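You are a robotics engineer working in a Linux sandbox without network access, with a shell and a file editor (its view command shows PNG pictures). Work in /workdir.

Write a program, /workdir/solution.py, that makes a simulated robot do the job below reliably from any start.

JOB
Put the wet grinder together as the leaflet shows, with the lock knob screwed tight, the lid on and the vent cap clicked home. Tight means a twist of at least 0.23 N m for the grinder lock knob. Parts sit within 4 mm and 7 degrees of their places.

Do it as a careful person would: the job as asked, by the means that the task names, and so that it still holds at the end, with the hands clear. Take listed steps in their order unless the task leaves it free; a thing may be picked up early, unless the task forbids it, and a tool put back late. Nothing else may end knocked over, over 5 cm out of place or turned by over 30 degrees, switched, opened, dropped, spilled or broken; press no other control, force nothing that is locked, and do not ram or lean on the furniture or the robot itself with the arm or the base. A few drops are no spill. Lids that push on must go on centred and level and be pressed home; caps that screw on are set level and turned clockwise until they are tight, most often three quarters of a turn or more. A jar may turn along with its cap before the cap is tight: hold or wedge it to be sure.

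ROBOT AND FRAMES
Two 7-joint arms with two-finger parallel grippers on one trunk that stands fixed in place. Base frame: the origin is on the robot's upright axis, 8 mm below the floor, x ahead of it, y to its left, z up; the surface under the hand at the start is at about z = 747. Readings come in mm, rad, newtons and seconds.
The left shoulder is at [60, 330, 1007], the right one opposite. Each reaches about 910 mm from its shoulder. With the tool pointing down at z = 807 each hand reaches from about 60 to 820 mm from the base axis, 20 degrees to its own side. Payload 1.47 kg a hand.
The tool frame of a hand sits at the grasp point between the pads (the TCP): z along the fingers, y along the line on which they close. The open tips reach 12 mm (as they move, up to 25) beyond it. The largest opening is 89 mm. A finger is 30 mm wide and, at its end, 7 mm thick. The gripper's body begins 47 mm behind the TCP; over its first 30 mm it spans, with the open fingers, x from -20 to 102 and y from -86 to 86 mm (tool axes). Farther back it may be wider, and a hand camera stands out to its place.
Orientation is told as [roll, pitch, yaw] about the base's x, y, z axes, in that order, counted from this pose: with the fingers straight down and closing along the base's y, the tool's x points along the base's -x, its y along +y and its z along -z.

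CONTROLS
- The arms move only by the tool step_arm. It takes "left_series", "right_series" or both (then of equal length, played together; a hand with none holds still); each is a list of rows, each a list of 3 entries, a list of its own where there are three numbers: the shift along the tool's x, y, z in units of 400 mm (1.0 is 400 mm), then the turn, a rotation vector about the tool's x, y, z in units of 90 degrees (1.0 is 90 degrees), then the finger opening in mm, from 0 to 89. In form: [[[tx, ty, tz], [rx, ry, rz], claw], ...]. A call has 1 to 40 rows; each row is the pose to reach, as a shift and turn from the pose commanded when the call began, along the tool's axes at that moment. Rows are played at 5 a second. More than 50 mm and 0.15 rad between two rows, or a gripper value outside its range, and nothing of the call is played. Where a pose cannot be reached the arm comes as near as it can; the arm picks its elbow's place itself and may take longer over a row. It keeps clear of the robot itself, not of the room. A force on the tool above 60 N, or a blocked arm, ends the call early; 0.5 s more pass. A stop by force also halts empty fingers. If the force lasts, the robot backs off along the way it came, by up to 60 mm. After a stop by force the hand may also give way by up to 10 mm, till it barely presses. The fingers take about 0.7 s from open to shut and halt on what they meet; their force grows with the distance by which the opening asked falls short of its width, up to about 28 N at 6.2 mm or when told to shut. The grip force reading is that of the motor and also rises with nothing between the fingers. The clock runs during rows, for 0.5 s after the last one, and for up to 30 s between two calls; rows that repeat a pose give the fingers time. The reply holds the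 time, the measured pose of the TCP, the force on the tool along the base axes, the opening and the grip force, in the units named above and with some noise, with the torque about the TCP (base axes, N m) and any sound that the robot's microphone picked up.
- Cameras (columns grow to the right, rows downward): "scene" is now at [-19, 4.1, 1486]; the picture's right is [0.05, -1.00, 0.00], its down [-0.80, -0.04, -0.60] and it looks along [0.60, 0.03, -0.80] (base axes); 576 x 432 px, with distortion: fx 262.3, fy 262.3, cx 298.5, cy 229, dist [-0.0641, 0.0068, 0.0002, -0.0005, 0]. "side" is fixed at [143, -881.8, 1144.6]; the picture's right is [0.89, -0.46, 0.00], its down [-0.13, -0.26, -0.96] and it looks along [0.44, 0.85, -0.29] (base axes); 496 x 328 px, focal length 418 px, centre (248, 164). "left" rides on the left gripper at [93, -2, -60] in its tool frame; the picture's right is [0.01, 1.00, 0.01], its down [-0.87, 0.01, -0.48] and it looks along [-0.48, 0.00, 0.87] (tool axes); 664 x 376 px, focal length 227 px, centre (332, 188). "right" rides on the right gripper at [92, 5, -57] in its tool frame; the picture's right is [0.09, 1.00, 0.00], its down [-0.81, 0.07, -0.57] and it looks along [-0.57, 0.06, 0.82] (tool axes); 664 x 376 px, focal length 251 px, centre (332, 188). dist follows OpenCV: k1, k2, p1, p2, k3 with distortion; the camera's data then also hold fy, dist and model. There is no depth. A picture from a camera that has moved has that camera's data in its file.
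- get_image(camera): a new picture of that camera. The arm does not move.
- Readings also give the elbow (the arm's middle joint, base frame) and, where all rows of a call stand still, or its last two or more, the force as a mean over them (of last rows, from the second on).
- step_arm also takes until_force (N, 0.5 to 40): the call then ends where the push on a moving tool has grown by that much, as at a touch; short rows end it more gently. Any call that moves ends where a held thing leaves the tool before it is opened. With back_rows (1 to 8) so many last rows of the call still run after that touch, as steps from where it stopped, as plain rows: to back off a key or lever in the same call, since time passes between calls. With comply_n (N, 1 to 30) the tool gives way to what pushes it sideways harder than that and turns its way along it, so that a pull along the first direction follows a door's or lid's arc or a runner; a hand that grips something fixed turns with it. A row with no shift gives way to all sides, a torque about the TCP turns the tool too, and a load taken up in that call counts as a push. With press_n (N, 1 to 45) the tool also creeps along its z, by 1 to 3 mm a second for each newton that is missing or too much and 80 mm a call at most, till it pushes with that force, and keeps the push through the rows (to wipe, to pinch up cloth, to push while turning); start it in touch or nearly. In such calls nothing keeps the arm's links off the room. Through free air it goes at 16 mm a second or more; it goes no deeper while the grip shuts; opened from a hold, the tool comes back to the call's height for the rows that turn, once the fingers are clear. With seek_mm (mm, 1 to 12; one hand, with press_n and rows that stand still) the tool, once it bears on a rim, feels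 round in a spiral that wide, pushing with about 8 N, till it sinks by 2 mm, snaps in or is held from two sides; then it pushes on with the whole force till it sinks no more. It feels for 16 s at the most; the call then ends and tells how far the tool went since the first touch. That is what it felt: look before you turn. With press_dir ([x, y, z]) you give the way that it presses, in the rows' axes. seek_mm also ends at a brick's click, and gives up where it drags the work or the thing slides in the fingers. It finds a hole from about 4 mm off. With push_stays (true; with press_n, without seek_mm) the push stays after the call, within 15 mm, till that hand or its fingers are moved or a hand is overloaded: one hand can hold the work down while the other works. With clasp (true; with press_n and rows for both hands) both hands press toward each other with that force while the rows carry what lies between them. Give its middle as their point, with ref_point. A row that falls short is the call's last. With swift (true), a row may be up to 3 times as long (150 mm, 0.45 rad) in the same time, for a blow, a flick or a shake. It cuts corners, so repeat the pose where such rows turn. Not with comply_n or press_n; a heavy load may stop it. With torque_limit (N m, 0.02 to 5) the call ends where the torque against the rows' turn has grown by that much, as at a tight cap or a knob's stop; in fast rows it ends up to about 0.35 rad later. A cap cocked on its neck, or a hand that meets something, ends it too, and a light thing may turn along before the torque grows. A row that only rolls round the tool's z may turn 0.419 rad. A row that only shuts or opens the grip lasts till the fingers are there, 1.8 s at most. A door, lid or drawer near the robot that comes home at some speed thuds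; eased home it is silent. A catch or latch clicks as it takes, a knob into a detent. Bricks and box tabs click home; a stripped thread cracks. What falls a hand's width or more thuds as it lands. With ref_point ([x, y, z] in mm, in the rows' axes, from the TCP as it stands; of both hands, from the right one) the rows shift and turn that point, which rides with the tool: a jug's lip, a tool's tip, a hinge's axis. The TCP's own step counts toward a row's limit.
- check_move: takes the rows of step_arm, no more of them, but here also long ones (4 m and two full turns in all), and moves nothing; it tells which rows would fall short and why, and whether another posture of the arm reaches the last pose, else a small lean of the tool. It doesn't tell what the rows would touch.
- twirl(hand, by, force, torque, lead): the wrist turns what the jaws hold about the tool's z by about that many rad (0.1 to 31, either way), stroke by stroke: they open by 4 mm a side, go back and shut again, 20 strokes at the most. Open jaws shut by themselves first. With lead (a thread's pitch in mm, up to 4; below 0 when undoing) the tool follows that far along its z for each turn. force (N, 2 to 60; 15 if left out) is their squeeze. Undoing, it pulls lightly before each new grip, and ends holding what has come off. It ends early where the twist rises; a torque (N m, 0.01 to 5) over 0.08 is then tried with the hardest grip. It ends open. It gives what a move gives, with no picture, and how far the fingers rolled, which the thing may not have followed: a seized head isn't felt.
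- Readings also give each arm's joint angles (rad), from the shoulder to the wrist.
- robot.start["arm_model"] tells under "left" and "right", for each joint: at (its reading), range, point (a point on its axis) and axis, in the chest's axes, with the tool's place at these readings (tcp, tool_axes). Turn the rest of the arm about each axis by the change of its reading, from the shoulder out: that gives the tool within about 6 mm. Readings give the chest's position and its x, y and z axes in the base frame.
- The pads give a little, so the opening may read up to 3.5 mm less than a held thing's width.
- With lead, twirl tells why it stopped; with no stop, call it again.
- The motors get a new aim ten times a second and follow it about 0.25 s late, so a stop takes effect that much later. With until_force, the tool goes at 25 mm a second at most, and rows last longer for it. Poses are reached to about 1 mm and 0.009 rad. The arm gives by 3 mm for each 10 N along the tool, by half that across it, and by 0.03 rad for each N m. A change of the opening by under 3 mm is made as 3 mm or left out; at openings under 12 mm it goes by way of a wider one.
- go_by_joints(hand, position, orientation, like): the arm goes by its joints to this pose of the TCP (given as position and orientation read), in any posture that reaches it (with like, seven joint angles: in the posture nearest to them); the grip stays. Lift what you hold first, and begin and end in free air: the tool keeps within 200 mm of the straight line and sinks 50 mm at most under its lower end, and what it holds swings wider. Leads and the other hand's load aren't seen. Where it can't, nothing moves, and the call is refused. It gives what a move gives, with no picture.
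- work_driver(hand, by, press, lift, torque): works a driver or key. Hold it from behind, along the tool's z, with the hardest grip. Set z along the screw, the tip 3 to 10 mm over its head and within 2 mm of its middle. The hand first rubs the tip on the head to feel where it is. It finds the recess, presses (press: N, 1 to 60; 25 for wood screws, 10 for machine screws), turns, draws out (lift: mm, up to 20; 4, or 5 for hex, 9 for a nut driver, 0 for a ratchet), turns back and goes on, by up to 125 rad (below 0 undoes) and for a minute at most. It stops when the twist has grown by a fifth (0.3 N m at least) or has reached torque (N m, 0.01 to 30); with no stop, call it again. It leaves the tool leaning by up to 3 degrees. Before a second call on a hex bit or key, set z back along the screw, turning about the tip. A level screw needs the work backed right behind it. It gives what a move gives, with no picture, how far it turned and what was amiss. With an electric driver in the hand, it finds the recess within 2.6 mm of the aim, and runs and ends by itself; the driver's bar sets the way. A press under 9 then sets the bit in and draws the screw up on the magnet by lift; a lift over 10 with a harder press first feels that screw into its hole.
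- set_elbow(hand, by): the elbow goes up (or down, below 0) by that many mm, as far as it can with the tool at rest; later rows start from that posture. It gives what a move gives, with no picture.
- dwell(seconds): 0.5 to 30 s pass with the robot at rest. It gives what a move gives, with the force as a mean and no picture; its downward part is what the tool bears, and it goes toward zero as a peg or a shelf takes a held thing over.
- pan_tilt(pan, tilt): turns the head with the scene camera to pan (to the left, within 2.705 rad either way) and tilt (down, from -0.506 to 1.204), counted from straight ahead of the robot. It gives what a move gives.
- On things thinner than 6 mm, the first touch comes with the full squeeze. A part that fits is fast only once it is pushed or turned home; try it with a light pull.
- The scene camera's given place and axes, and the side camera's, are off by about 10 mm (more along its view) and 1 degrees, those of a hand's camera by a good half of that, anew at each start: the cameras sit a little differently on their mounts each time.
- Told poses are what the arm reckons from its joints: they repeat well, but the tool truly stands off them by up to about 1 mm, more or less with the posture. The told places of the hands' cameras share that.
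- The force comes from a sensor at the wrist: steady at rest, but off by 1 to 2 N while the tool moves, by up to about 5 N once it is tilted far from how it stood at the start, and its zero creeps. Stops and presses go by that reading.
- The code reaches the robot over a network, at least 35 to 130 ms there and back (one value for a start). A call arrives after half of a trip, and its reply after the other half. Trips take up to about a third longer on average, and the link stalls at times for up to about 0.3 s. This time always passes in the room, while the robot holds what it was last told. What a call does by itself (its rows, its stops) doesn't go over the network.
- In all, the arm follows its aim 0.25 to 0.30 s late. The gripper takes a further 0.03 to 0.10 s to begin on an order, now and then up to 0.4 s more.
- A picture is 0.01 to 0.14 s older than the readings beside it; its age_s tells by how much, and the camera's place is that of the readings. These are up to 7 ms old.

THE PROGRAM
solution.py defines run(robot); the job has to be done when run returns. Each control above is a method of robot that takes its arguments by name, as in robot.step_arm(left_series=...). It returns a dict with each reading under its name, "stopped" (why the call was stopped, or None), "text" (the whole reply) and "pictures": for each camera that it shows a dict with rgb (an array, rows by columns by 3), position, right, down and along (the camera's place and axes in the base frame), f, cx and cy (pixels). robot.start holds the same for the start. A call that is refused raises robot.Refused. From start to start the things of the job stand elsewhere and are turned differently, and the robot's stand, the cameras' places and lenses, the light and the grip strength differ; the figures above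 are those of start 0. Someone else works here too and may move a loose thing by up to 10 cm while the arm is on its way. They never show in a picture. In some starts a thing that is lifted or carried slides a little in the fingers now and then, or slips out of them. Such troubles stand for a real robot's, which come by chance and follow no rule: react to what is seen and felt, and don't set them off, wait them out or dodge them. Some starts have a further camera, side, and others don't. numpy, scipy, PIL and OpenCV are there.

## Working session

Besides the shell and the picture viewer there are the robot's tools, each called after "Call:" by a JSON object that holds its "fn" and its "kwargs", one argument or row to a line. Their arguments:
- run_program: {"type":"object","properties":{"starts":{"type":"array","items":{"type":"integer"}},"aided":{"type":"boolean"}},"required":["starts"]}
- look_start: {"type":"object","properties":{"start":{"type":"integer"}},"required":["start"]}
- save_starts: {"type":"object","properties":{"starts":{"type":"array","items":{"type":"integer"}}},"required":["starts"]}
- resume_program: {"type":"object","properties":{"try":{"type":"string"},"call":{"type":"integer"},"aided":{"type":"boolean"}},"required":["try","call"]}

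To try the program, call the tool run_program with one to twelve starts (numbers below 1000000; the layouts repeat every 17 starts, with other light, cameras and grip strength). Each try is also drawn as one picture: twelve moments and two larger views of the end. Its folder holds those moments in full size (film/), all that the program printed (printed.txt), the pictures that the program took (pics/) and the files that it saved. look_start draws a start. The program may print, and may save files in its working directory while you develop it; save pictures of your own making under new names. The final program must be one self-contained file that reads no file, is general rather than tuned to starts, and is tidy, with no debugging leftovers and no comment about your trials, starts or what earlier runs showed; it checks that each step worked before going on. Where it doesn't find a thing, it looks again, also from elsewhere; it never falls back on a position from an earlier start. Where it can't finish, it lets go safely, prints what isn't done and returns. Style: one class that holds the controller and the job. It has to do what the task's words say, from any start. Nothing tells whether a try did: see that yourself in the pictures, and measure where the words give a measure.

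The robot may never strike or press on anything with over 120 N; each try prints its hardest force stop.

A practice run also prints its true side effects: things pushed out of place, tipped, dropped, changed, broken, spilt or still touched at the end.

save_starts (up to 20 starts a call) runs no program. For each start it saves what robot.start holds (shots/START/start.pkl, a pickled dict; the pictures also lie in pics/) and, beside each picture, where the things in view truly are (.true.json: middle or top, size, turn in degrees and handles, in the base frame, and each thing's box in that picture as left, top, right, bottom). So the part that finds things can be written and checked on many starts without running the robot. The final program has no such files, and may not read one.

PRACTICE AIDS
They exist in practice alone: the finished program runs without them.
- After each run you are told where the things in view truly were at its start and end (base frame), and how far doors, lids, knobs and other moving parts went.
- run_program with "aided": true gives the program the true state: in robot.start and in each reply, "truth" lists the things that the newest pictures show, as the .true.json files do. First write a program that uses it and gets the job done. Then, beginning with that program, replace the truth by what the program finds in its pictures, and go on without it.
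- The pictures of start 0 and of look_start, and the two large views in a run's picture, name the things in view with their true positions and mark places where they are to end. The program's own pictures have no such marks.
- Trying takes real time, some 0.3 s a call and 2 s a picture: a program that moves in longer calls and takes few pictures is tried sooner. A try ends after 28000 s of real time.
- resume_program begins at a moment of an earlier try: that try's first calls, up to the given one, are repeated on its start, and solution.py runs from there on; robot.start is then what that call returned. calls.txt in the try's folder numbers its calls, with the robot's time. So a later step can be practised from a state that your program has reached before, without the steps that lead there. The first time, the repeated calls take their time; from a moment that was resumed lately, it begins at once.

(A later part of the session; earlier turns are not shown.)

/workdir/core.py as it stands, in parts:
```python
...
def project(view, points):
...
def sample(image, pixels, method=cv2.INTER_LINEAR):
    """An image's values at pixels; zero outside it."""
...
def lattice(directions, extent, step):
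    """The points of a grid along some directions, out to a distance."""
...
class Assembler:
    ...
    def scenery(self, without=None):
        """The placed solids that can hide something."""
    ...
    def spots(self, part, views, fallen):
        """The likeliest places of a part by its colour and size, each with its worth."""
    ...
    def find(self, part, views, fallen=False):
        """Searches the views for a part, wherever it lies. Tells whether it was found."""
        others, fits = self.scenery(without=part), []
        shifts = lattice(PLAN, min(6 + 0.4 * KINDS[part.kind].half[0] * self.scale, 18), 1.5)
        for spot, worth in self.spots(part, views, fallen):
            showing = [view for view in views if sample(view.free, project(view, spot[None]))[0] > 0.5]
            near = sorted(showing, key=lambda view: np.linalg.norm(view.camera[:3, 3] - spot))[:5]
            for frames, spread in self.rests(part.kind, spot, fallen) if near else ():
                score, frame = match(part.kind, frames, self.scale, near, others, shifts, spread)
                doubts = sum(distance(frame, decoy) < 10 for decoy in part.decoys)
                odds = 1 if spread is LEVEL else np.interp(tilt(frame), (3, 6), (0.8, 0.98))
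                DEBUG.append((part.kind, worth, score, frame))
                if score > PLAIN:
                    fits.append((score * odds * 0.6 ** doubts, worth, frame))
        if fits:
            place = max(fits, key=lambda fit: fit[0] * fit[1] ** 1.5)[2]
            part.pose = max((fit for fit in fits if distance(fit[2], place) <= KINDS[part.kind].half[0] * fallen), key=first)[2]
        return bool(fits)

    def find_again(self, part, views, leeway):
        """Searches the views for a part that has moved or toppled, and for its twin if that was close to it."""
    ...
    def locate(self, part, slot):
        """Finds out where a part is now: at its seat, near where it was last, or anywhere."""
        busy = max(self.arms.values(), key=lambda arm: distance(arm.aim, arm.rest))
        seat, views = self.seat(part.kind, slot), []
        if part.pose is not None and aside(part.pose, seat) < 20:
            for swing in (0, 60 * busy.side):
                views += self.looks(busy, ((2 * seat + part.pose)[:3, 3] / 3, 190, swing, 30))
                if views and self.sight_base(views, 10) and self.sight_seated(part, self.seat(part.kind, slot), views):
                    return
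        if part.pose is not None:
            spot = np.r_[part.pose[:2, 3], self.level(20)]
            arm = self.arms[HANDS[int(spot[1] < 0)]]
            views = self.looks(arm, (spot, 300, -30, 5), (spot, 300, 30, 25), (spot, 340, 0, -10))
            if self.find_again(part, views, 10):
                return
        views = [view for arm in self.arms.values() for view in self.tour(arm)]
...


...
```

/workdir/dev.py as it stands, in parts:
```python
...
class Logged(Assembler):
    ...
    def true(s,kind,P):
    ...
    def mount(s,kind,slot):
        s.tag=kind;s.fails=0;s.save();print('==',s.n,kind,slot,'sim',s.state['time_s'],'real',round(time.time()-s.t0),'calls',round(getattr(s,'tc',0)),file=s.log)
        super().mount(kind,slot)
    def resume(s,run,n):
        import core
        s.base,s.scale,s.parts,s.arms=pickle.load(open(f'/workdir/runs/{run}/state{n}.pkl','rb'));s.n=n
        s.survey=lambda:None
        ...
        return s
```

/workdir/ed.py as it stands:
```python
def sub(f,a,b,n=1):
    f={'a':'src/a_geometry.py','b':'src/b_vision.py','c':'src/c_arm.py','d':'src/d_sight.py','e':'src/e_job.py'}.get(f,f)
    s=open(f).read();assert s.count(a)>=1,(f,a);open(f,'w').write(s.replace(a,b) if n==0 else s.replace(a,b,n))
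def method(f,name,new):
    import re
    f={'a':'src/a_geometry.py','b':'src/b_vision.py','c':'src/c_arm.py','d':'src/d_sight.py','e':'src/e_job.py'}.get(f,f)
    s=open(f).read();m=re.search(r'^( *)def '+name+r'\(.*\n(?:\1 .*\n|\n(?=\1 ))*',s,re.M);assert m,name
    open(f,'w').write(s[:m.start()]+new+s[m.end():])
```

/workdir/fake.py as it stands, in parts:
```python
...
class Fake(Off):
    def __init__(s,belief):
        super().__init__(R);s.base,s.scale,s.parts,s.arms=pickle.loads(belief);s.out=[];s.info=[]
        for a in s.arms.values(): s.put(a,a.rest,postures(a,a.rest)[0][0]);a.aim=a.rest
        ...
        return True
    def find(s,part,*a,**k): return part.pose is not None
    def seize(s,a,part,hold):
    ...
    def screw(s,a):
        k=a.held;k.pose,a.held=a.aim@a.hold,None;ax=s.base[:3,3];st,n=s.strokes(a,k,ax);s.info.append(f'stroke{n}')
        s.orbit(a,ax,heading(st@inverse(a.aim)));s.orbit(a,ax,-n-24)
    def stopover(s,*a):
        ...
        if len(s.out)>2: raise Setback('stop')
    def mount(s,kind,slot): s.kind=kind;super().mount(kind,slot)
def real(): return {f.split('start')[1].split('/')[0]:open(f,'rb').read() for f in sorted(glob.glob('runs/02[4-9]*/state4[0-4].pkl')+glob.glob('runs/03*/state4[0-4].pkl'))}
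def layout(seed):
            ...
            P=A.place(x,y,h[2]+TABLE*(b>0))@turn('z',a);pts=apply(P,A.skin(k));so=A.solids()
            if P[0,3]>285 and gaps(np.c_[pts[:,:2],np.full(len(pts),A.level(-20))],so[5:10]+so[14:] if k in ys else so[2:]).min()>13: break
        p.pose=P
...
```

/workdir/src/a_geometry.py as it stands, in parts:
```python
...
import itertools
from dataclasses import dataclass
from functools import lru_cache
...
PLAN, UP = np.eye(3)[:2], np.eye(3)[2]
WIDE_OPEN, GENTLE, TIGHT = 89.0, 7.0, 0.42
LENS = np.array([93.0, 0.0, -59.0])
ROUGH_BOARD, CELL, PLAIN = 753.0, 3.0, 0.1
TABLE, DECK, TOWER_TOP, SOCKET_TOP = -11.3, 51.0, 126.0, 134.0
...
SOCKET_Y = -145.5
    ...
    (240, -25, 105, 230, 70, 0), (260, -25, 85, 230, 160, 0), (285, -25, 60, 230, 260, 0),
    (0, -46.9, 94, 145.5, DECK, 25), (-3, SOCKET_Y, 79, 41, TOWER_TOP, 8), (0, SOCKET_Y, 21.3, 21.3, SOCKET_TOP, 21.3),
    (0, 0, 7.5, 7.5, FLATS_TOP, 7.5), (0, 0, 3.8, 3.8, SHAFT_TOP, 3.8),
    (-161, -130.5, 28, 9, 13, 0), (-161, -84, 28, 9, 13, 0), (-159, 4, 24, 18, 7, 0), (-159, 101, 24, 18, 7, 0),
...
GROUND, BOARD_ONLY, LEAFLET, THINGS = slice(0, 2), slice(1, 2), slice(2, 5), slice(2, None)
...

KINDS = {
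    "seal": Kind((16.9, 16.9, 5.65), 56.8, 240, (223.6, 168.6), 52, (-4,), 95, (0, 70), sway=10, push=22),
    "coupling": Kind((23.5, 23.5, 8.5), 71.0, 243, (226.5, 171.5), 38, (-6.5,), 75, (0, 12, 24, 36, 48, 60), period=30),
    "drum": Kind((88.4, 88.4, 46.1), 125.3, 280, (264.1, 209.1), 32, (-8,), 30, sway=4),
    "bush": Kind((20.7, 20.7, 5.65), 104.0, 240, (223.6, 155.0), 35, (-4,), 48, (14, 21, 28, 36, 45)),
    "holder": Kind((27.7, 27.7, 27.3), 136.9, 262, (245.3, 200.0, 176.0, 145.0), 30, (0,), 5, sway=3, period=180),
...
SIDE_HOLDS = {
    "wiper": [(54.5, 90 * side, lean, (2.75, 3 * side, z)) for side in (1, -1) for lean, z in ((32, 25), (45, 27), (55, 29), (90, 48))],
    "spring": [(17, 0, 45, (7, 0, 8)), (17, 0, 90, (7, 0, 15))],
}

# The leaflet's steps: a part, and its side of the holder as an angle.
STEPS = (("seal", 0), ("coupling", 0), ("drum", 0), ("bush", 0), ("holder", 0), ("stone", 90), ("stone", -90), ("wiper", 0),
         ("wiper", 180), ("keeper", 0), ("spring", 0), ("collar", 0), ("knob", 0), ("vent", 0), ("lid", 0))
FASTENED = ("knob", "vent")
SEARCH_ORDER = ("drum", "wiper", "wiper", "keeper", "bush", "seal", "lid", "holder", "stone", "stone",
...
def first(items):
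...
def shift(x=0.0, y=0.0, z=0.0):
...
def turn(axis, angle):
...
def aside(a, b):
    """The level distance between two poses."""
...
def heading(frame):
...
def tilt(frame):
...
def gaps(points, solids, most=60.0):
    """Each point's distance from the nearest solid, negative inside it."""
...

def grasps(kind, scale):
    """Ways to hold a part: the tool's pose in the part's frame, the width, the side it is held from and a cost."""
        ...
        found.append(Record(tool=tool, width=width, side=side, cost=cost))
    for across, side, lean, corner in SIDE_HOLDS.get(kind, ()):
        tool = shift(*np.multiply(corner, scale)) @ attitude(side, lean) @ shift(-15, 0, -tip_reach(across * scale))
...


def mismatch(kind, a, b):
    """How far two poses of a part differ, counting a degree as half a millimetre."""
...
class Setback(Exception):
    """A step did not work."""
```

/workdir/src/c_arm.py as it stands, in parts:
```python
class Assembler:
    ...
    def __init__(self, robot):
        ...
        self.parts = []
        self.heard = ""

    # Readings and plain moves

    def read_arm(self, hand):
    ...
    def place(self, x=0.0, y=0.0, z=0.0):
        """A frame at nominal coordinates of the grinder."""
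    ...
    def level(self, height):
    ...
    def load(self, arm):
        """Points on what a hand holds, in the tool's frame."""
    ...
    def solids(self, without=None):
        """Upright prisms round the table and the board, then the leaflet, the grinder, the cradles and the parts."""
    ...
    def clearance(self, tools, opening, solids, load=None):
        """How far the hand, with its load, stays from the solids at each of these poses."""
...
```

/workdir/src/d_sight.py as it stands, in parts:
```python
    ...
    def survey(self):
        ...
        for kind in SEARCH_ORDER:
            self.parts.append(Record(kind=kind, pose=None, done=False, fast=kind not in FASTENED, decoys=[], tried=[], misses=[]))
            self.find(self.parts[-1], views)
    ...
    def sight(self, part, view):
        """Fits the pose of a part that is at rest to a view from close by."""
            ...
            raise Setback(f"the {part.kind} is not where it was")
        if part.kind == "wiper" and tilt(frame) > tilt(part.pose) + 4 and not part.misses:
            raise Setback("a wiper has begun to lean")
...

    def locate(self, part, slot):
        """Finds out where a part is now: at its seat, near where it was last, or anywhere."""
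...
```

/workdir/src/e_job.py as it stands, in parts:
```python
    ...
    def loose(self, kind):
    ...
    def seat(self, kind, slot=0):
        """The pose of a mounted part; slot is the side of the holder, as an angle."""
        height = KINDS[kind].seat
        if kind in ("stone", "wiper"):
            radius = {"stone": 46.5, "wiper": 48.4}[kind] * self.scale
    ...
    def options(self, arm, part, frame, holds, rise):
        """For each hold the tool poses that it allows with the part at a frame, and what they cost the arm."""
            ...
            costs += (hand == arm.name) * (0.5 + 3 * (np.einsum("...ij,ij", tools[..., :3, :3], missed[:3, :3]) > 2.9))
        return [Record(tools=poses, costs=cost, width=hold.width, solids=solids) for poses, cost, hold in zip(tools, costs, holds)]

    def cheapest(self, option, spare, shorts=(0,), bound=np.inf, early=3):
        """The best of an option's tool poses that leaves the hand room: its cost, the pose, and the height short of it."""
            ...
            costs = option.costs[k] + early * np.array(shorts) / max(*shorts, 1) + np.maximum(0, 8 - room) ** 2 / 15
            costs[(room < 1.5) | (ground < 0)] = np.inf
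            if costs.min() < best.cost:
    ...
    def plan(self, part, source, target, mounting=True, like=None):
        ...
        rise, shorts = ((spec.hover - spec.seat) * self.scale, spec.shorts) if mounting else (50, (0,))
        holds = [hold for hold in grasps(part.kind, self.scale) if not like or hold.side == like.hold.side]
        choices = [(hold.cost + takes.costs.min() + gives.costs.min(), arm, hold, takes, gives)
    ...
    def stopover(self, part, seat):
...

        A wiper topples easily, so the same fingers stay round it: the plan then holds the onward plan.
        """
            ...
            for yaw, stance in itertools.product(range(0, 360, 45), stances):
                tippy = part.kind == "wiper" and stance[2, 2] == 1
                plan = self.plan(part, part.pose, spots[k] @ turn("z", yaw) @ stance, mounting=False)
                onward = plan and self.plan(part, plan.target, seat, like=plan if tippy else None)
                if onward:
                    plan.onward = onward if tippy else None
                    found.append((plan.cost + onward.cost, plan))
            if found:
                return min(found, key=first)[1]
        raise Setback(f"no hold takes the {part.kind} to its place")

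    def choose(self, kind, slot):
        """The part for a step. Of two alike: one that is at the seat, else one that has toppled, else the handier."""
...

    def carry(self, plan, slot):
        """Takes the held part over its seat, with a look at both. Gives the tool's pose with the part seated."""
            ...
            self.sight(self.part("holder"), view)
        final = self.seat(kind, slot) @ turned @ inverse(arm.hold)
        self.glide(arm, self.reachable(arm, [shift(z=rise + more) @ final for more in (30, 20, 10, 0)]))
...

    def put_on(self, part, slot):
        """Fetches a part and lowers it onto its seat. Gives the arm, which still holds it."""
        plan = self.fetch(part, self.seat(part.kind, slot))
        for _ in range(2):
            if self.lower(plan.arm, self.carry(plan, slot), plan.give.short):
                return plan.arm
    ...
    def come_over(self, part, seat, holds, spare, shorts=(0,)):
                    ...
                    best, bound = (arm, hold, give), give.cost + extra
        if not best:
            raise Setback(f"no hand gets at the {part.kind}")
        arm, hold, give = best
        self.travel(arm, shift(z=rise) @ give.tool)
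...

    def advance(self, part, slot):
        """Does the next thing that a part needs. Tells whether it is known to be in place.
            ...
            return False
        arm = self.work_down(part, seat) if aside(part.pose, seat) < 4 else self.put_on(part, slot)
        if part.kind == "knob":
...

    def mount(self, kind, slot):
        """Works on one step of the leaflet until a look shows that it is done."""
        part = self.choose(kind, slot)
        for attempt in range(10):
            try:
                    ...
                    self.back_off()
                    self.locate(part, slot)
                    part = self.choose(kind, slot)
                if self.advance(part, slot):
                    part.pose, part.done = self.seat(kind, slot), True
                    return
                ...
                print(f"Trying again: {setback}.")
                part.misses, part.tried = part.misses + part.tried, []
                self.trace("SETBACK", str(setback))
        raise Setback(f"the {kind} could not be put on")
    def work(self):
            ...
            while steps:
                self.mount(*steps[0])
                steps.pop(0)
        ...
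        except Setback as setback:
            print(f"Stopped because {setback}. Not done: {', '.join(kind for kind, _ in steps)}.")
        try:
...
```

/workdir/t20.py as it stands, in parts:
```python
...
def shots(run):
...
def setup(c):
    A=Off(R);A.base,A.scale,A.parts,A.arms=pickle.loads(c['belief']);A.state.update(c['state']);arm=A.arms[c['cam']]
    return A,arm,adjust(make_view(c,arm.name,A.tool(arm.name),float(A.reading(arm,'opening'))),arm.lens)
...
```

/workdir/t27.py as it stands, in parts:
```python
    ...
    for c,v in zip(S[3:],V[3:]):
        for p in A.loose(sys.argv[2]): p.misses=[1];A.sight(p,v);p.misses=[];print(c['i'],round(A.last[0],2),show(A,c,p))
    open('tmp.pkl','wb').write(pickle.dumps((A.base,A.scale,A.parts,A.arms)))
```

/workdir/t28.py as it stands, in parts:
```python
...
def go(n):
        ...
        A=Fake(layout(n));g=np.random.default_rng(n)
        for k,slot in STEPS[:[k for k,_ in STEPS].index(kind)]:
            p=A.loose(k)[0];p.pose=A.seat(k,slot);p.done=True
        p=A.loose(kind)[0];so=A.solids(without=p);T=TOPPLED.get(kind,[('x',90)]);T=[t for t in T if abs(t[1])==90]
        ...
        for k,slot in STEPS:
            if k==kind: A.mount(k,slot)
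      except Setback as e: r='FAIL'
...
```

```bash
cd /workdir && cat > e6.py <<'E'
from ed import *
sub('a','(-3, SOCKET_Y, 79, 41, TOWER_TOP, 8), (0, SOCKET_Y, 21.3, 21.3, SOCKET_TOP, 21.3),\n    ','(0, SOCKET_Y, 78, 41, TOWER_TOP, 8), (-3, SOCKET_Y, 79, 41, TOWER_TOP - 10, 8),\n    (0, SOCKET_Y, 21.3, 21.3, SOCKET_TOP, 21.3), ')
sub('fake.py','so[5:10]+so[14:]','so[5:11]+so[15:]')
sub('a','def grasps(kind, scale):','def grasps(kind, scale, toppled=False):')
sub('a','in SIDE_HOLDS.get(kind, ()):','in SIDE_HOLDS.get(kind, ()) if toppled else ():')
sub('e','for hold in grasps(part.kind, self.scale) if not like','for hold in grasps(part.kind, self.scale, tilt(part.pose) > 15) if not like')
sub('e','''        return [Record(tools=poses, costs=cost, width=hold.width, solids=solids) for poses, cost, hold in zip(tools, costs, holds)]
''','''        return [Record(tools=poses, costs=cost, width=hold.width, solids=solids)
                for poses, cost, hold in zip(tools, costs, holds)]
''')
sub('e','(room < 1.5)','(room < self.margin)')
sub('c','''        self.heard = ""

''','''        self.heard = ""
        self.margin = ROOMY

''')
sub('a','LENS = np','ROOMY, GRAZING = 1.5, -3.0\nLENS = np')
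sub('e','''        raise Setback(f"no hold takes the {part.kind} to its place")''','''        self.margin = GRAZING
        raise Setback(f"no hold takes the {part.kind} to its place")''')
sub('e','''        if not best:
            raise''','''        if not best:
            self.margin = GRAZING
            raise''')
sub('e','''        part = self.choose(kind, slot)
        for''','''        self.margin = ROOMY
        part = self.choose(kind, slot)
        for''')
sub('e','''                tippy = part.kind == "wiper" and stance[2, 2] == 1
                plan = self.plan(part, part.pose, spots[k] @ turn("z", yaw) @ stance, mounting=False)
                onward = plan and self.plan(part, plan.target, seat, like=plan if tippy else None)
                if onward:
                    plan.onward = onward if tippy else None
                    found.append((plan.cost + onward.cost, plan))
''','''                plan = self.plan(part, part.pose, spots[k] @ turn("z", yaw) @ stance, mounting=False)
                if plan:
                    tippy = part.kind == "wiper" and stance[2, 2] == 1
                    plan.onward = tippy and self.plan(part, plan.target, seat, like=plan)
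                    onward = plan.onward or self.plan(part, plan.target, seat)
                    if onward:
                        found.append((plan.cost + onward.cost + 30 * (tippy and not plan.onward), plan))
''')
sub('e','A wiper topples easily, so the same fingers stay round it: the plan then holds the onward plan.','A wiper topples easily, so the same fingers best stay round it: the plan then holds the onward plan.')
sub('fake.py','''    def find(s,part,*a,**k)''','''    def find_again(s,part,*a,**k)''')
E
python e6.py && python build.py dev; export OMP_NUM_THREADS=1; timeout 300 python t28.py wiper -1 3 | cut -c1-220; for k in spring holder stone; do timeout 90 python t28.py $k 0 6 | cut -c1-220; pkill -f t28.py; done
```

```text
-1 [ 608. -127.]  FAIL ['wiper: SET no hold takes the wiper to its place', 'wiper: SET no hold takes the wiper to its place'] [] 60
0 [ 625. -124.] [-246. -113.] ok [] ['wipR55+36', 'PIVOT', 'wipR-10'] 5
1 [751. -95.] [-218.  -37.] ok [] ['PIVOT', 'wipR25+16', 'wipR10'] 8
2 [630.  89.] [-212.  -38.] ok ['wiper: SET no hold takes the wiper to its place'] ['wipL10', 'PIVOT', 'wipL45+36'] 19
0 [ 625. -124.] [-215. -229.] ok [] ['PIVOT', 'sprR45+8'] 16
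1 [751. -95.] [-207. -247.] ok ['spring: SET no hold takes the spring to its place'] ['PIVOT', 'sprR45+8'] 54
2 [630.  89.] [-251. -366.] ok [] ['PIVOT', 'sprR45+8'] 20
3 [619.  85.] [-237. -360.] ok [] ['PIVOT', 'sprL45+8'] 19
4 [670. 133.] [-239. -187.] ok [] ['PIVOT', 'sprL45+8'] 20
0 [ 625. -124.] [-244.  203.] ok [] ['holL55'] 1
1 [751. -95.] [-243.  189.] FAIL ['holder: SET no hold takes the holder to its place', 'holder: SET no hold takes the holder to its place'] [] 34
2 [630.  89.] [-212.  298.] ok [] ['holL40'] 0
3 [619.  85.] [-168.  237.] ok ['holder: SET no hold takes the holder to its place'] ['holL50'] 11
4 [670. 133.] [-246.    4.] ok [] ['holL40'] 1
5 [724.   7.] [-185.  223.] ok [] ['holR40'] 1
```

```bash
cd /workdir && python - <<'E'
from ed import *
sub('a','(17, 0, 45, (7, 0, 8)), ','(17, 0, 45, (7, 0, 8)), (17, 0, 57, (7, 0, 10)), ')
E
python build.py dev; cat > t25.py <<'E'
from fake import *
A=Fake(open('tmp.pkl','rb').read());A.margin=-3
part=A.loose('wiper')[1];H=[h for h in grasps('wiper',A.scale,True) if h.cost==12][:4]
for a in A.arms.values():
  for fr,rise,sh,sp in((part.pose,50,(0,),8),(A.seat('wiper',0),90,KINDS['wiper'].shorts,6),(A.seat('wiper',180),90,KINDS['wiper'].shorts,6)):
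    print(a.name,[(o.costs.round(1),round(A.cheapest(o,sp,sh).cost,1),A.clearance(o.tools,o.width+8,o.solids[2:]).round(1)) for o in A.options(a,part,fr,H,rise)])
print([A.choose('wiper',s) is part for s in(0,180)])
E
OMP_NUM_THREADS=1 python t25.py | sed 's/array//g;s/np.float64//g'
```

```text
left [(([2.4]), (6.8), ([-0.1])), (([2.7]), (7.7), ([-0.6])), (([inf]), inf, ([-4.2])), (([inf]), inf, ([-4.2]))]
left [(([inf]), inf, ([-14.5])), (([inf]), inf, ([-17.])), (([0.8]), (6.3), ([-18.2])), (([inf]), inf, ([-13.3]))]
left [(([inf]), inf, ([-14.5])), (([inf]), inf, ([-17.])), (([inf]), inf, ([-18.2])), (([inf]), inf, ([-15.6]))]
right [(([0.1]), (4.4), ([-0.1])), (([0.2]), (5.2), ([-0.6])), (([0.3]), inf, ([-4.2])), (([0.7]), inf, ([-4.2]))]
right [(([inf]), inf, ([-14.5])), (([inf]), inf, ([-17.])), (([inf]), inf, ([-18.2])), (([inf]), inf, ([-13.3]))]
right [(([0.2]), (3.8), ([-14.5])), (([0.4]), (4.9), ([-17.])), (([0.5]), (5.6), ([-18.2])), (([inf]), inf, ([-15.6]))]
[False, True]
```

```bash
cd /workdir && cat > e7.py <<'E'
from ed import *
import re
s=open('src/a_geometry.py').read()
a=s.index("# The leaflet's steps");b=s.index('FASTENED')
open('src/a_geometry.py','w').write(s[:a]+'''# The leaflet's steps, and the sides of the holder that take a part, as angles.
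STEPS = ("seal", "coupling", "drum", "bush", "holder", "stone", "stone", "wiper", "wiper",
         "keeper", "spring", "collar", "knob", "vent", "lid")
SLOTS = {"stone": (90, -90), "wiper": (0, 180)}
'''+s[b:])
method('e','seat','''    def seat(self, part, slot=None):
        """The pose of a part once it is mounted, in its own slot of the holder or in another."""
        height, slot = KINDS[part.kind].seat, part.slot if slot is None else slot
        if part.kind in SLOTS:
            radius = {"stone": 46.5, "wiper": 48.4}[part.kind] * self.scale
            holder = self.part("holder").pose
            return shift(*holder[:2, 3], self.level(height)) @ turn("z", heading(holder) + slot + 90) @ shift(-radius)
        return self.place(y=SOCKET_Y if part.kind == "vent" else 0, z=height) @ turn("z", 90)
''')
method('e','choose','''    def choose(self, kind):
        """The part for a step, with its slot set. Of two alike, one that is at its seat or has toppled goes first."""
        parts = [part for part in self.loose(kind) if part.pose is not None] or self.loose(kind)[:1]
        if kind not in SLOTS or parts[0].pose is None:
            return parts[0]
        taken = [part.slot for part in self.parts if part.kind == kind and part.done]
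        pairs = [(part, slot) for part in parts for slot in SLOTS[kind] if slot not in taken]
        pairs = [(part, slot) for part, slot in pairs if aside(part.pose, self.seat(part, slot)) < 20] or pairs
        plans = [len(pairs) > 1 and self.plan(part, part.pose, self.seat(part, slot)) for part, slot in pairs]
        costs = np.array([plan.cost if plan else 100.0 for plan in plans])
        costs += 0.9 * costs[::-1] + [30 * part.setbacks - 50 * toppled(kind, part.pose) for part, _ in pairs]
        part, part.slot = pairs[costs.argmin()]
        return part
''')
sub('a','''def mismatch(kind, a, b):''','''def toppled(kind, frame):
    return abs(frame[2, 0]) > 0.5 if kind == "stone" else tilt(frame) > 15


def mismatch(kind, a, b):''')
sub('a','def grasps(kind, scale, toppled=False):','def grasps(kind, scale, lying=False):')
sub('a','if toppled else ()','if lying else ()')
sub('e','tilt(part.pose) > 15) if not like','toppled(part.kind, part.pose)) if not like')
for f in 'de':
    p={'d':'src/d_sight.py','e':'src/e_job.py'}[f];s=open(p).read()
    s=s.replace('self.seat(part.kind, slot)','self.seat(part)').replace('def locate(self, part, slot)','def locate(self, part)').replace('self.locate(part, slot)','self.locate(part)')
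    s=s.replace('def carry(self, plan, slot)','def carry(self, plan)').replace('self.carry(plan, slot)','self.carry(plan)').replace('final = self.seat(kind, slot)','final = self.seat(arm.held)')
    s=s.replace('put_on(self, part, slot)','put_on(self, part)').replace('put_on(part, slot)','put_on(part)').replace('advance(self, part, slot)','advance(self, part)').replace('advance(part, slot)','advance(part)')
    s=s.replace('mount(self, kind, slot)','mount(self, kind)').replace('choose(kind, slot)','choose(kind)').replace('self.seat(kind, slot), True','self.seat(part), True')
    s=s.replace('self.mount(*steps[0])','self.mount(steps[0])').replace("', '.join(kind for kind, _ in steps)","', '.join(steps)").replace('in ("stone", "wiper")','in SLOTS')
    s=s.replace('''                part.misses, part.tried = part.misses + part.tried, []
''','''                part.misses, part.tried, part.setbacks = part.misses + part.tried, [], part.setbacks + 1
''')
    s=s.replace('self.parts.append(Record(kind=kind, pose=None, done=False, fast=kind not in FASTENED, decoys=[], tried=[], misses=[]))','self.parts.append(Part(kind, fast=kind not in FASTENED))')
    s=s.replace('and not part.misses:','and not part.setbacks:')
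    open(p,'w').write(s)
sub('a','from dataclasses import dataclass','from dataclasses import dataclass, field')
sub('a','''KINDS = {''','''@dataclass(eq=False)
class Part:
    """What is known of one part at this moment."""

    kind: str
    fast: bool                                    # whether it needs no more screwing or clicking
    pose: np.ndarray = None
    slot: float = 0
    done: bool = False
    setbacks: int = 0
    decoys: list = field(default_factory=list)    # poses at which it was looked for in vain
    tried: list = field(default_factory=list)     # hands and tool poses of the present attempt
    misses: list = field(default_factory=list)    # those of attempts that failed


KINDS = {''')
# old pickles -> Part
open('truthlib.py','a').write('''def thaw(b):
    base,scale,parts,arms=pickle.loads(b)
    for p in parts:
        if not hasattr(p,'slot'):
            p.slot=p.setbacks=0
            if p.done and p.kind in SLOTS: p.slot=min(SLOTS[p.kind],key=lambda s:abs((heading(base)+180+s-heading(p.pose)+180)%360-180))
    return base,scale,parts,arms
''')
sub('t20.py',"A.arms=pickle.loads(c['belief'])","A.arms=thaw(c['belief'])")
sub('fake.py','s.arms=pickle.loads(belief)','s.arms=thaw(belief)')
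sub('fake.py','def mount(s,kind,slot): s.kind=kind;super().mount(kind,slot)','def mount(s,kind): s.kind=kind;super().mount(kind)')
sub('dev.py',"pickle.load(open(f'/workdir/runs/{run}/state{n}.pkl','rb'))","thaw(open(f'/workdir/runs/{run}/state{n}.pkl','rb').read())")
sub('dev.py','mount(s,kind,slot)','mount(s,kind)');sub('dev.py','mount(kind,slot)','mount(kind)');sub('dev.py',"kind,slot,'sim'","kind,'sim'")
for f in('t28.py','t26.py'):
    s=open(f).read().replace('for k,slot in STEPS','for k in STEPS').replace('[k for k,_ in STEPS]','STEPS').replace('A.mount(k,slot)','A.mount(k)').replace('p.pose=A.seat(k,slot)','p.slot=SLOTS.get(k,(0,0))[len(A.loose(k))-1];p.pose=A.seat(p)')
    open(f,'w').write(s)
sub('t27.py','p.misses=[1];A.sight(p,v);p.misses=[]','p.setbacks=1;A.sight(p,v);p.setbacks=0')
E
python e7.py && python build.py dev; grep -n "slot" src/[cde]*.py | cut -c1-110; export OMP_NUM_THREADS=1; timeout 200 python t28.py wiper -1 1 | cut -c1-220; timeout 300 python fake.py real | cut -c1-250
```

```text
src/e_job.py:10:    def seat(self, part, slot=None):
src/e_job.py:11:        """The pose of a part once it is mounted, in its own slot of the holder or in another.
src/e_job.py:12:        height, slot = KINDS[part.kind].seat, part.slot if slot is None else slot
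src/e_job.py:16:            return shift(*holder[:2, 3], self.level(height)) @ turn("z", heading(holder) + slo
src/e_job.py:103:        """The part for a step, with its slot set. Of two alike, one that is at its seat or h
src/e_job.py:107:        taken = [part.slot for part in self.parts if part.kind == kind and part.done]
src/e_job.py:108:        pairs = [(part, slot) for part in parts for slot in SLOTS[kind] if slot not in taken]
src/e_job.py:109:        pairs = [(part, slot) for part, slot in pairs if aside(part.pose, self.seat(part, slo
src/e_job.py:110:        plans = [len(pairs) > 1 and self.plan(part, part.pose, self.seat(part, slot)) for par
src/e_job.py:113:        part, part.slot = pairs[costs.argmin()]multiprocessing.pool.RemoteTraceback: 
"""
Traceback (most recent call last):
  File "/workdir/t28.py", line 6, in go
    if n<0: A=Fake(open('tmp.pkl','rb').read())
              ~~~~^^^^^^^^^^^^^^^^^^^^^^^^^^^^^
  File "/workdir/fake.py", line 15, in __init__
    super().__init__(R);s.base,s.scale,s.parts,s.arms=thaw(belief);s.out=[];s.info=[]
                                                      ~~~~^^^^^^^^
  File "/workdir/truthlib.py", line 25, in thaw
    base,scale,parts,arms=pickle.loads(b)
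                          ^^^^^^
NameError: name 'pickle' is not defined. Did you forget to import 'pickle'?
"""

The above exception was the direct cause of the following exception:

Traceback (most recent call last):
  File "/workdir/t28.py", line 25, in <module>
    for r in Pool(2).imap(go,range(int(sys.argv[2]),int(sys.argv[3]))): print(*r,flush=True)
             ~~~~~~~~~~~~^^^^^^^^^^^^^^^^^^^^^^^^^^^^^^^^^^^^^^^^^^^^^
NameError: name 'pickle' is not defined
multiprocessing.pool.RemoteTraceback: 
"""
Traceback (most recent call last):
  File "/workdir/fake.py", line 77, in one
    n,b=a;A=Fake(b or layout(n));o=io.StringIO()
            ~~~~^^^^^^^^^^^^^^^^
  File "/workdir/fake.py", line 15, in __init__
    super().__init__(R);s.base,s.scale,s.parts,s.arms=thaw(belief);s.out=[];s.info=[]
                                                      ~~~~^^^^^^^^
  File "/workdir/truthlib.py", line 25, in thaw
    base,scale,parts,arms=pickle.loads(b)
                          ^^^^^^
NameError: name 'pickle' is not defined. Did you forget to import 'pickle'?
"""

The above exception was the direct cause of the following exception:

Traceback (most recent call last):
  File "/workdir/fake.py", line 85, in <module>
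    for r in Pool(2).imap(one,jobs):
             ~~~~~~~~~~~~^^^^^^^^^^
NameError: name 'pickle' is not defined
```

```bash
cd /workdir && sed -i '1s/.*/import numpy as np,pickle/' truthlib.py; python - <<'E'
from ed import *
sub('e','''        part, part.slot = pairs[costs.argmin()]
''','''        part, slot = pairs[costs.argmin()]
        part.slot = slot
''')
E
python build.py dev; export OMP_NUM_THREADS=1; timeout 200 python t28.py wiper -1 1 2>&1 | tail -4 | cut -c1-220; timeout 300 python fake.py real 2>&1 | tail -9| cut -c1-250
```

```text
-1 [ 608. -127.]  ok ['wiper: SET no hold takes the wiper to its place'] ['wipR32+36', 'wipR10'] 22
0 [ 625. -124.] [-246. -113.] ok [] ['wipR55+36', 'wipR10'] 2
0 [660.   6.] ok ['REACH:knob:rise', 'REACH:knob:rise'] 0 seaL60 couL40+36 druL35 busL40+21 holL40 stoL0 stoR0 wipR20 wipR15 keeR30 sprR28 colR25 knoL25 stroke135 venR10 lidR30
4 [617.  20.] ok [] 0 seaL60 couL40+36 druL35 busL-30+14 holL40 stoL0 stoR0 wipR10 wipL10 keeR30 sprR28 colR25 knoR28 stroke135 venR10 lidR30
1 [751. -19.] ok [] 0 seaR60 couL40+48 druL35 busL40+28 holL40 stoR14/18+18 stoR5/12+18 wipR15 PIVOT wipR35+24 keeR30 sprR25 colR25 knoR28 stroke45 venR15 lidR30
10 [587. 136.] ok [] 0 seaL50+70 seaL60 couR40+48 druL35 busL40+28 holL40 stoL0 stoL0 wipL15 wipL10 keeL25 sprR28 colL25 knoL28 stroke135 venL15 lidR30
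14 [591.  95.] ok ['REACH:knob:rise', 'REACH:knob:rise'] 0 seaL52+70 seaL60 couL40+48 druL35 busL40+28 holL40 stoL0 stoL0 wipL10 wipL10 keeR30 sprR28 colR25 knoR28 stroke135 venR15 lidR30
2 [614.  71.] ok [] 0 seaL60 couL40+36 druL35 busL25+45 holL40 stoL0 stoL0 wipR20 wipL10 keeR30 sprL28 colR26 knoL25 stroke135 venR10 lidR30
3 [654.  46.] ok [] 0 seaL55+70 seaL60 couR40+36 druL35 busR30+45 holR40 stoL0 stoL0 wipR10 wipL10 keeR30 sprR28 colR25 knoR28 stroke90 venR10 lidR30
7 [ 608. -126.] ok [] 0 seaL60 couL60 druL35 busL40+28 holL40 stoR5 stoR0 wipR10 wipR10 keeR30 sprR30 colR26 knoR28 stroke135 venR15 lidR30
8 of 8
```

```bash
cd /workdir && export OMP_NUM_THREADS=1; timeout 500 python t27.py survey 021 022 023 024 025 2>&1 | tail -16 | cut -c1-250
```

```text
                    ~~~~^^^^^^^^^^^^^^^
  File "/workdir/t27.py", line 9, in survey
    if 'belief' not in S[0] or S[-1]['tag']=='survey' or S[0]['tag']!='survey': return run+' skip'
                       ~^^^
IndexError: list index out of range
"""

The above exception was the direct cause of the following exception:

Traceback (most recent call last):
  File "/workdir/t27.py", line 20, in <module>
    for r in Pool(2).imap(survey,[r for r in runs(sys.argv[2:]) if glob.glob(f'runs/{r}/shots.pkl')]): print(r,flush=True)
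             ~~~~~~~~~~~~^^^^^^^^^^^^^^^^^^^^^^^^^^^^^^^^^^^^^^^^^^^^^^^^^^^^^^^^^^^^^^^^^^^^^^^^^^^^
IndexError: list index out of range
```

```bash
cd /workdir && sed -i "s/if 'belief' not in S\[0\]/if not S or 'belief' not in S[0]/" t27.py; sed -i "s/s.orbit(a,ax,heading(st@inverse(a.aim)));s.orbit(a,ax,-n-24)/e=a.aim;s.orbit(a,ax,heading(st@inverse(a.aim)));s.orbit(a,ax,-n-24);s.orbit(a,ax,heading(e@inverse(a.aim)))/" fake.py; export OMP_NUM_THREADS=1; timeout 500 python t27.py survey 021 022 023 024 025 2>&1 | tail -16 | cut -c1-250; echo "[2,3,7,5,6,9,11,13,16]" > noscrew.txt; cat solution.py
```

```text
021_start0 
021_start4 
022_start4 skip
023_start0 
023_start4 
024_start0 
024_start4 
025_start1 
025_start10 
025_start14 
025_start2 spring err [-201.7  491.6    1. ] tilt 0/0 yaw 1/-134.0
025_start3 
025_start7 
import sys
sys.path.insert(0,'/workdir')
import core
from dev import Logged
def run(robot):
    Logged(robot).work()
```

```bash
cd /workdir && grep -h "find.* spring" runs/02[45]*/log.txt | cut -c1-140; cat > t29.py <<'E'
from t27 import *
run,kind=sys.argv[1:3]
S=[c for c in itertools.islice(shots(run),16)]
b=next(c for c in S if c['tag']!='survey')['belief'];S=[dict(c,belief=b) for c in S if c['tag']=='survey'];V=[setup(c)[2] for c in S];A=setup(S[0])[0]
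c=dict(truth=[t for c in S for t in c['truth']]);p=A.part(kind);p.pose=None;A.find(p,V);t=true(c,kind,p.pose);print(t['centre'])
L=sorted(DEBUG,key=lambda d:-d[2]*d[1]**1.5)[:4];rows=[]
for d in L:
    print(round(d[1],2),round(d[2],2),d[3][:3,3].round(),round(tilt(d[3])));m=d[3][:3,3];r=[]
    for v in sorted([v for v in V if sample(v.free,project(v,m[None]))[0]>.5],key=lambda v:np.linalg.norm(m-v.camera[:3,3]))[:5]:
        r.append(cv2.resize(cv2.getRectSubPix(v.raw,(50,50),tuple(map(float,project(v,m[None])[0]))),(150,150),interpolation=cv2.INTER_CUBIC))
    rows.append(np.hstack(r+[0*r[0]]*(5-len(r))))
cv2.imwrite('v/a.png',np.vstack(rows)[...,::-1])
E
OMP_NUM_THREADS=1 python t29.py 025_start2 spring
```

```text
## 42 p11 find w0.63 next[(0.35, 0.14)] spring 0.27 [-183.8 -345.7   10.4] t 0.0 err [0.4 0.3 0.3] tilt 0
## 42 p11 find w0.67 next[(0.32, 0.17)] spring 0.35 [-247.3 -346.5   10.4] t 0.0 err [-0.6 -0.1 -2. ] tilt 0
## 41 p11 find w0.51 next[(0.37, 0.21)] spring 0.27 [-138.1 -405.5   10.4] t 0.0 err [ 0.9  0.7 -0. ] tilt 0
## 42 p11 find w0.64 next[(0.46, 0.1)] spring 0.26 [-164.3 -367.6   10.3] t 0.0 err [-0.7  0.2 -0.9] tilt 0
## 42 p11 find w0.66 next[(0.5, 0.1)] spring 0.23 [-146.9 -374.3   10.4] t 0.0 err [ 0.1 -0.8 -0.7] tilt 0
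## 42 p11 find w0.50 next[(0.44, 0.27)] spring 0.27 [-167.8  240.    10.3] t 0.0 err [-201.7  491.6    1. ] tilt 0
## 42 p11 find w0.65 next[(0.57, 0.08)] spring 0.24 [-237.3 -250.    10.3] t 0.0 err [-2.2 -0.1 -0.8] tilt 0
## 42 p11 find w0.71 next[(0.47, 0.09)] spring 0.25 [-243.4 -257.3   10.4] t 0.0 err [0.6 0.3 0.3] tilt 0
[634.0, -192.0, 756.0]
0.5 0.27 [432. 300. 757.] 0
0.44 0.27 [ 636. -192.  757.] 0
0.34 0.24 [456. 301. 757.] 0
0.31 0.11 [ 581. -503.  746.] 0
```

View /workdir/v/a.png

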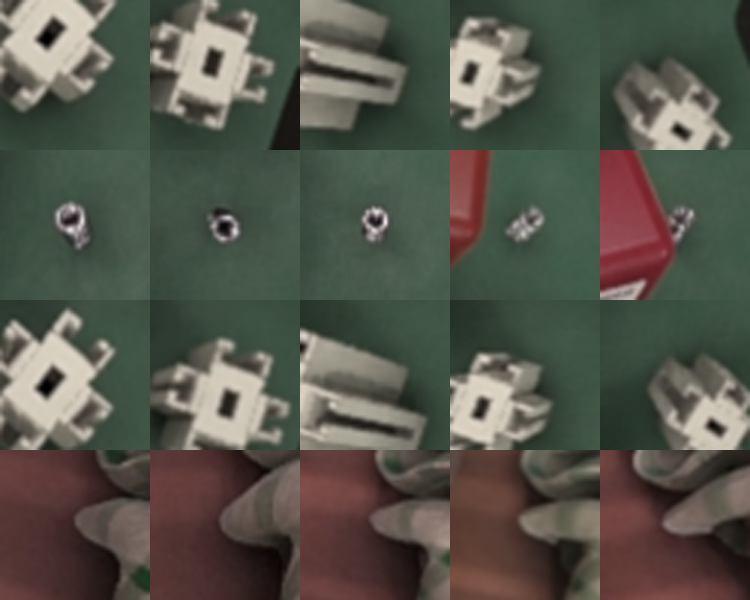

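```bash
cd /workdir && python - <<'E'
from ed import *
sub('d','''        others, fits = self.scenery(without=part), []
        shifts = lattice(PLAN, min(6 + 0.4 * KINDS[part.kind].half[0] * self.scale, 18), 1.5)
''','''        radius, width, _ = np.array(KINDS[part.kind].half) * self.scale
        others, solids, fits = self.scenery(without=part), self.solids(without=part)[THINGS], []
        shifts = lattice(PLAN, min(6 + 0.4 * radius, 18), 1.5)
''')
sub('d','''                odds = 1 if''','''                doubts += gaps(frame[:3, 3], solids) < min(0.8 * width, 8)
                odds = 1 if''')
sub('d','<= KINDS[part.kind].half[0] * fallen','<= radius * fallen')
sub('d','''        if part.pose is not None:
            spot''','''        if part.pose is not None and len(part.decoys) < 2:
            spot''')
E
python build.py dev; OMP_NUM_THREADS=1 timeout 500 python t27.py survey 024 025 2>&1 | tail -16 | cut -c1-250
```

```text
024_start0 
024_start4 
025_start1 
025_start10 
025_start14 
025_start2 
025_start3 
025_start7 
```

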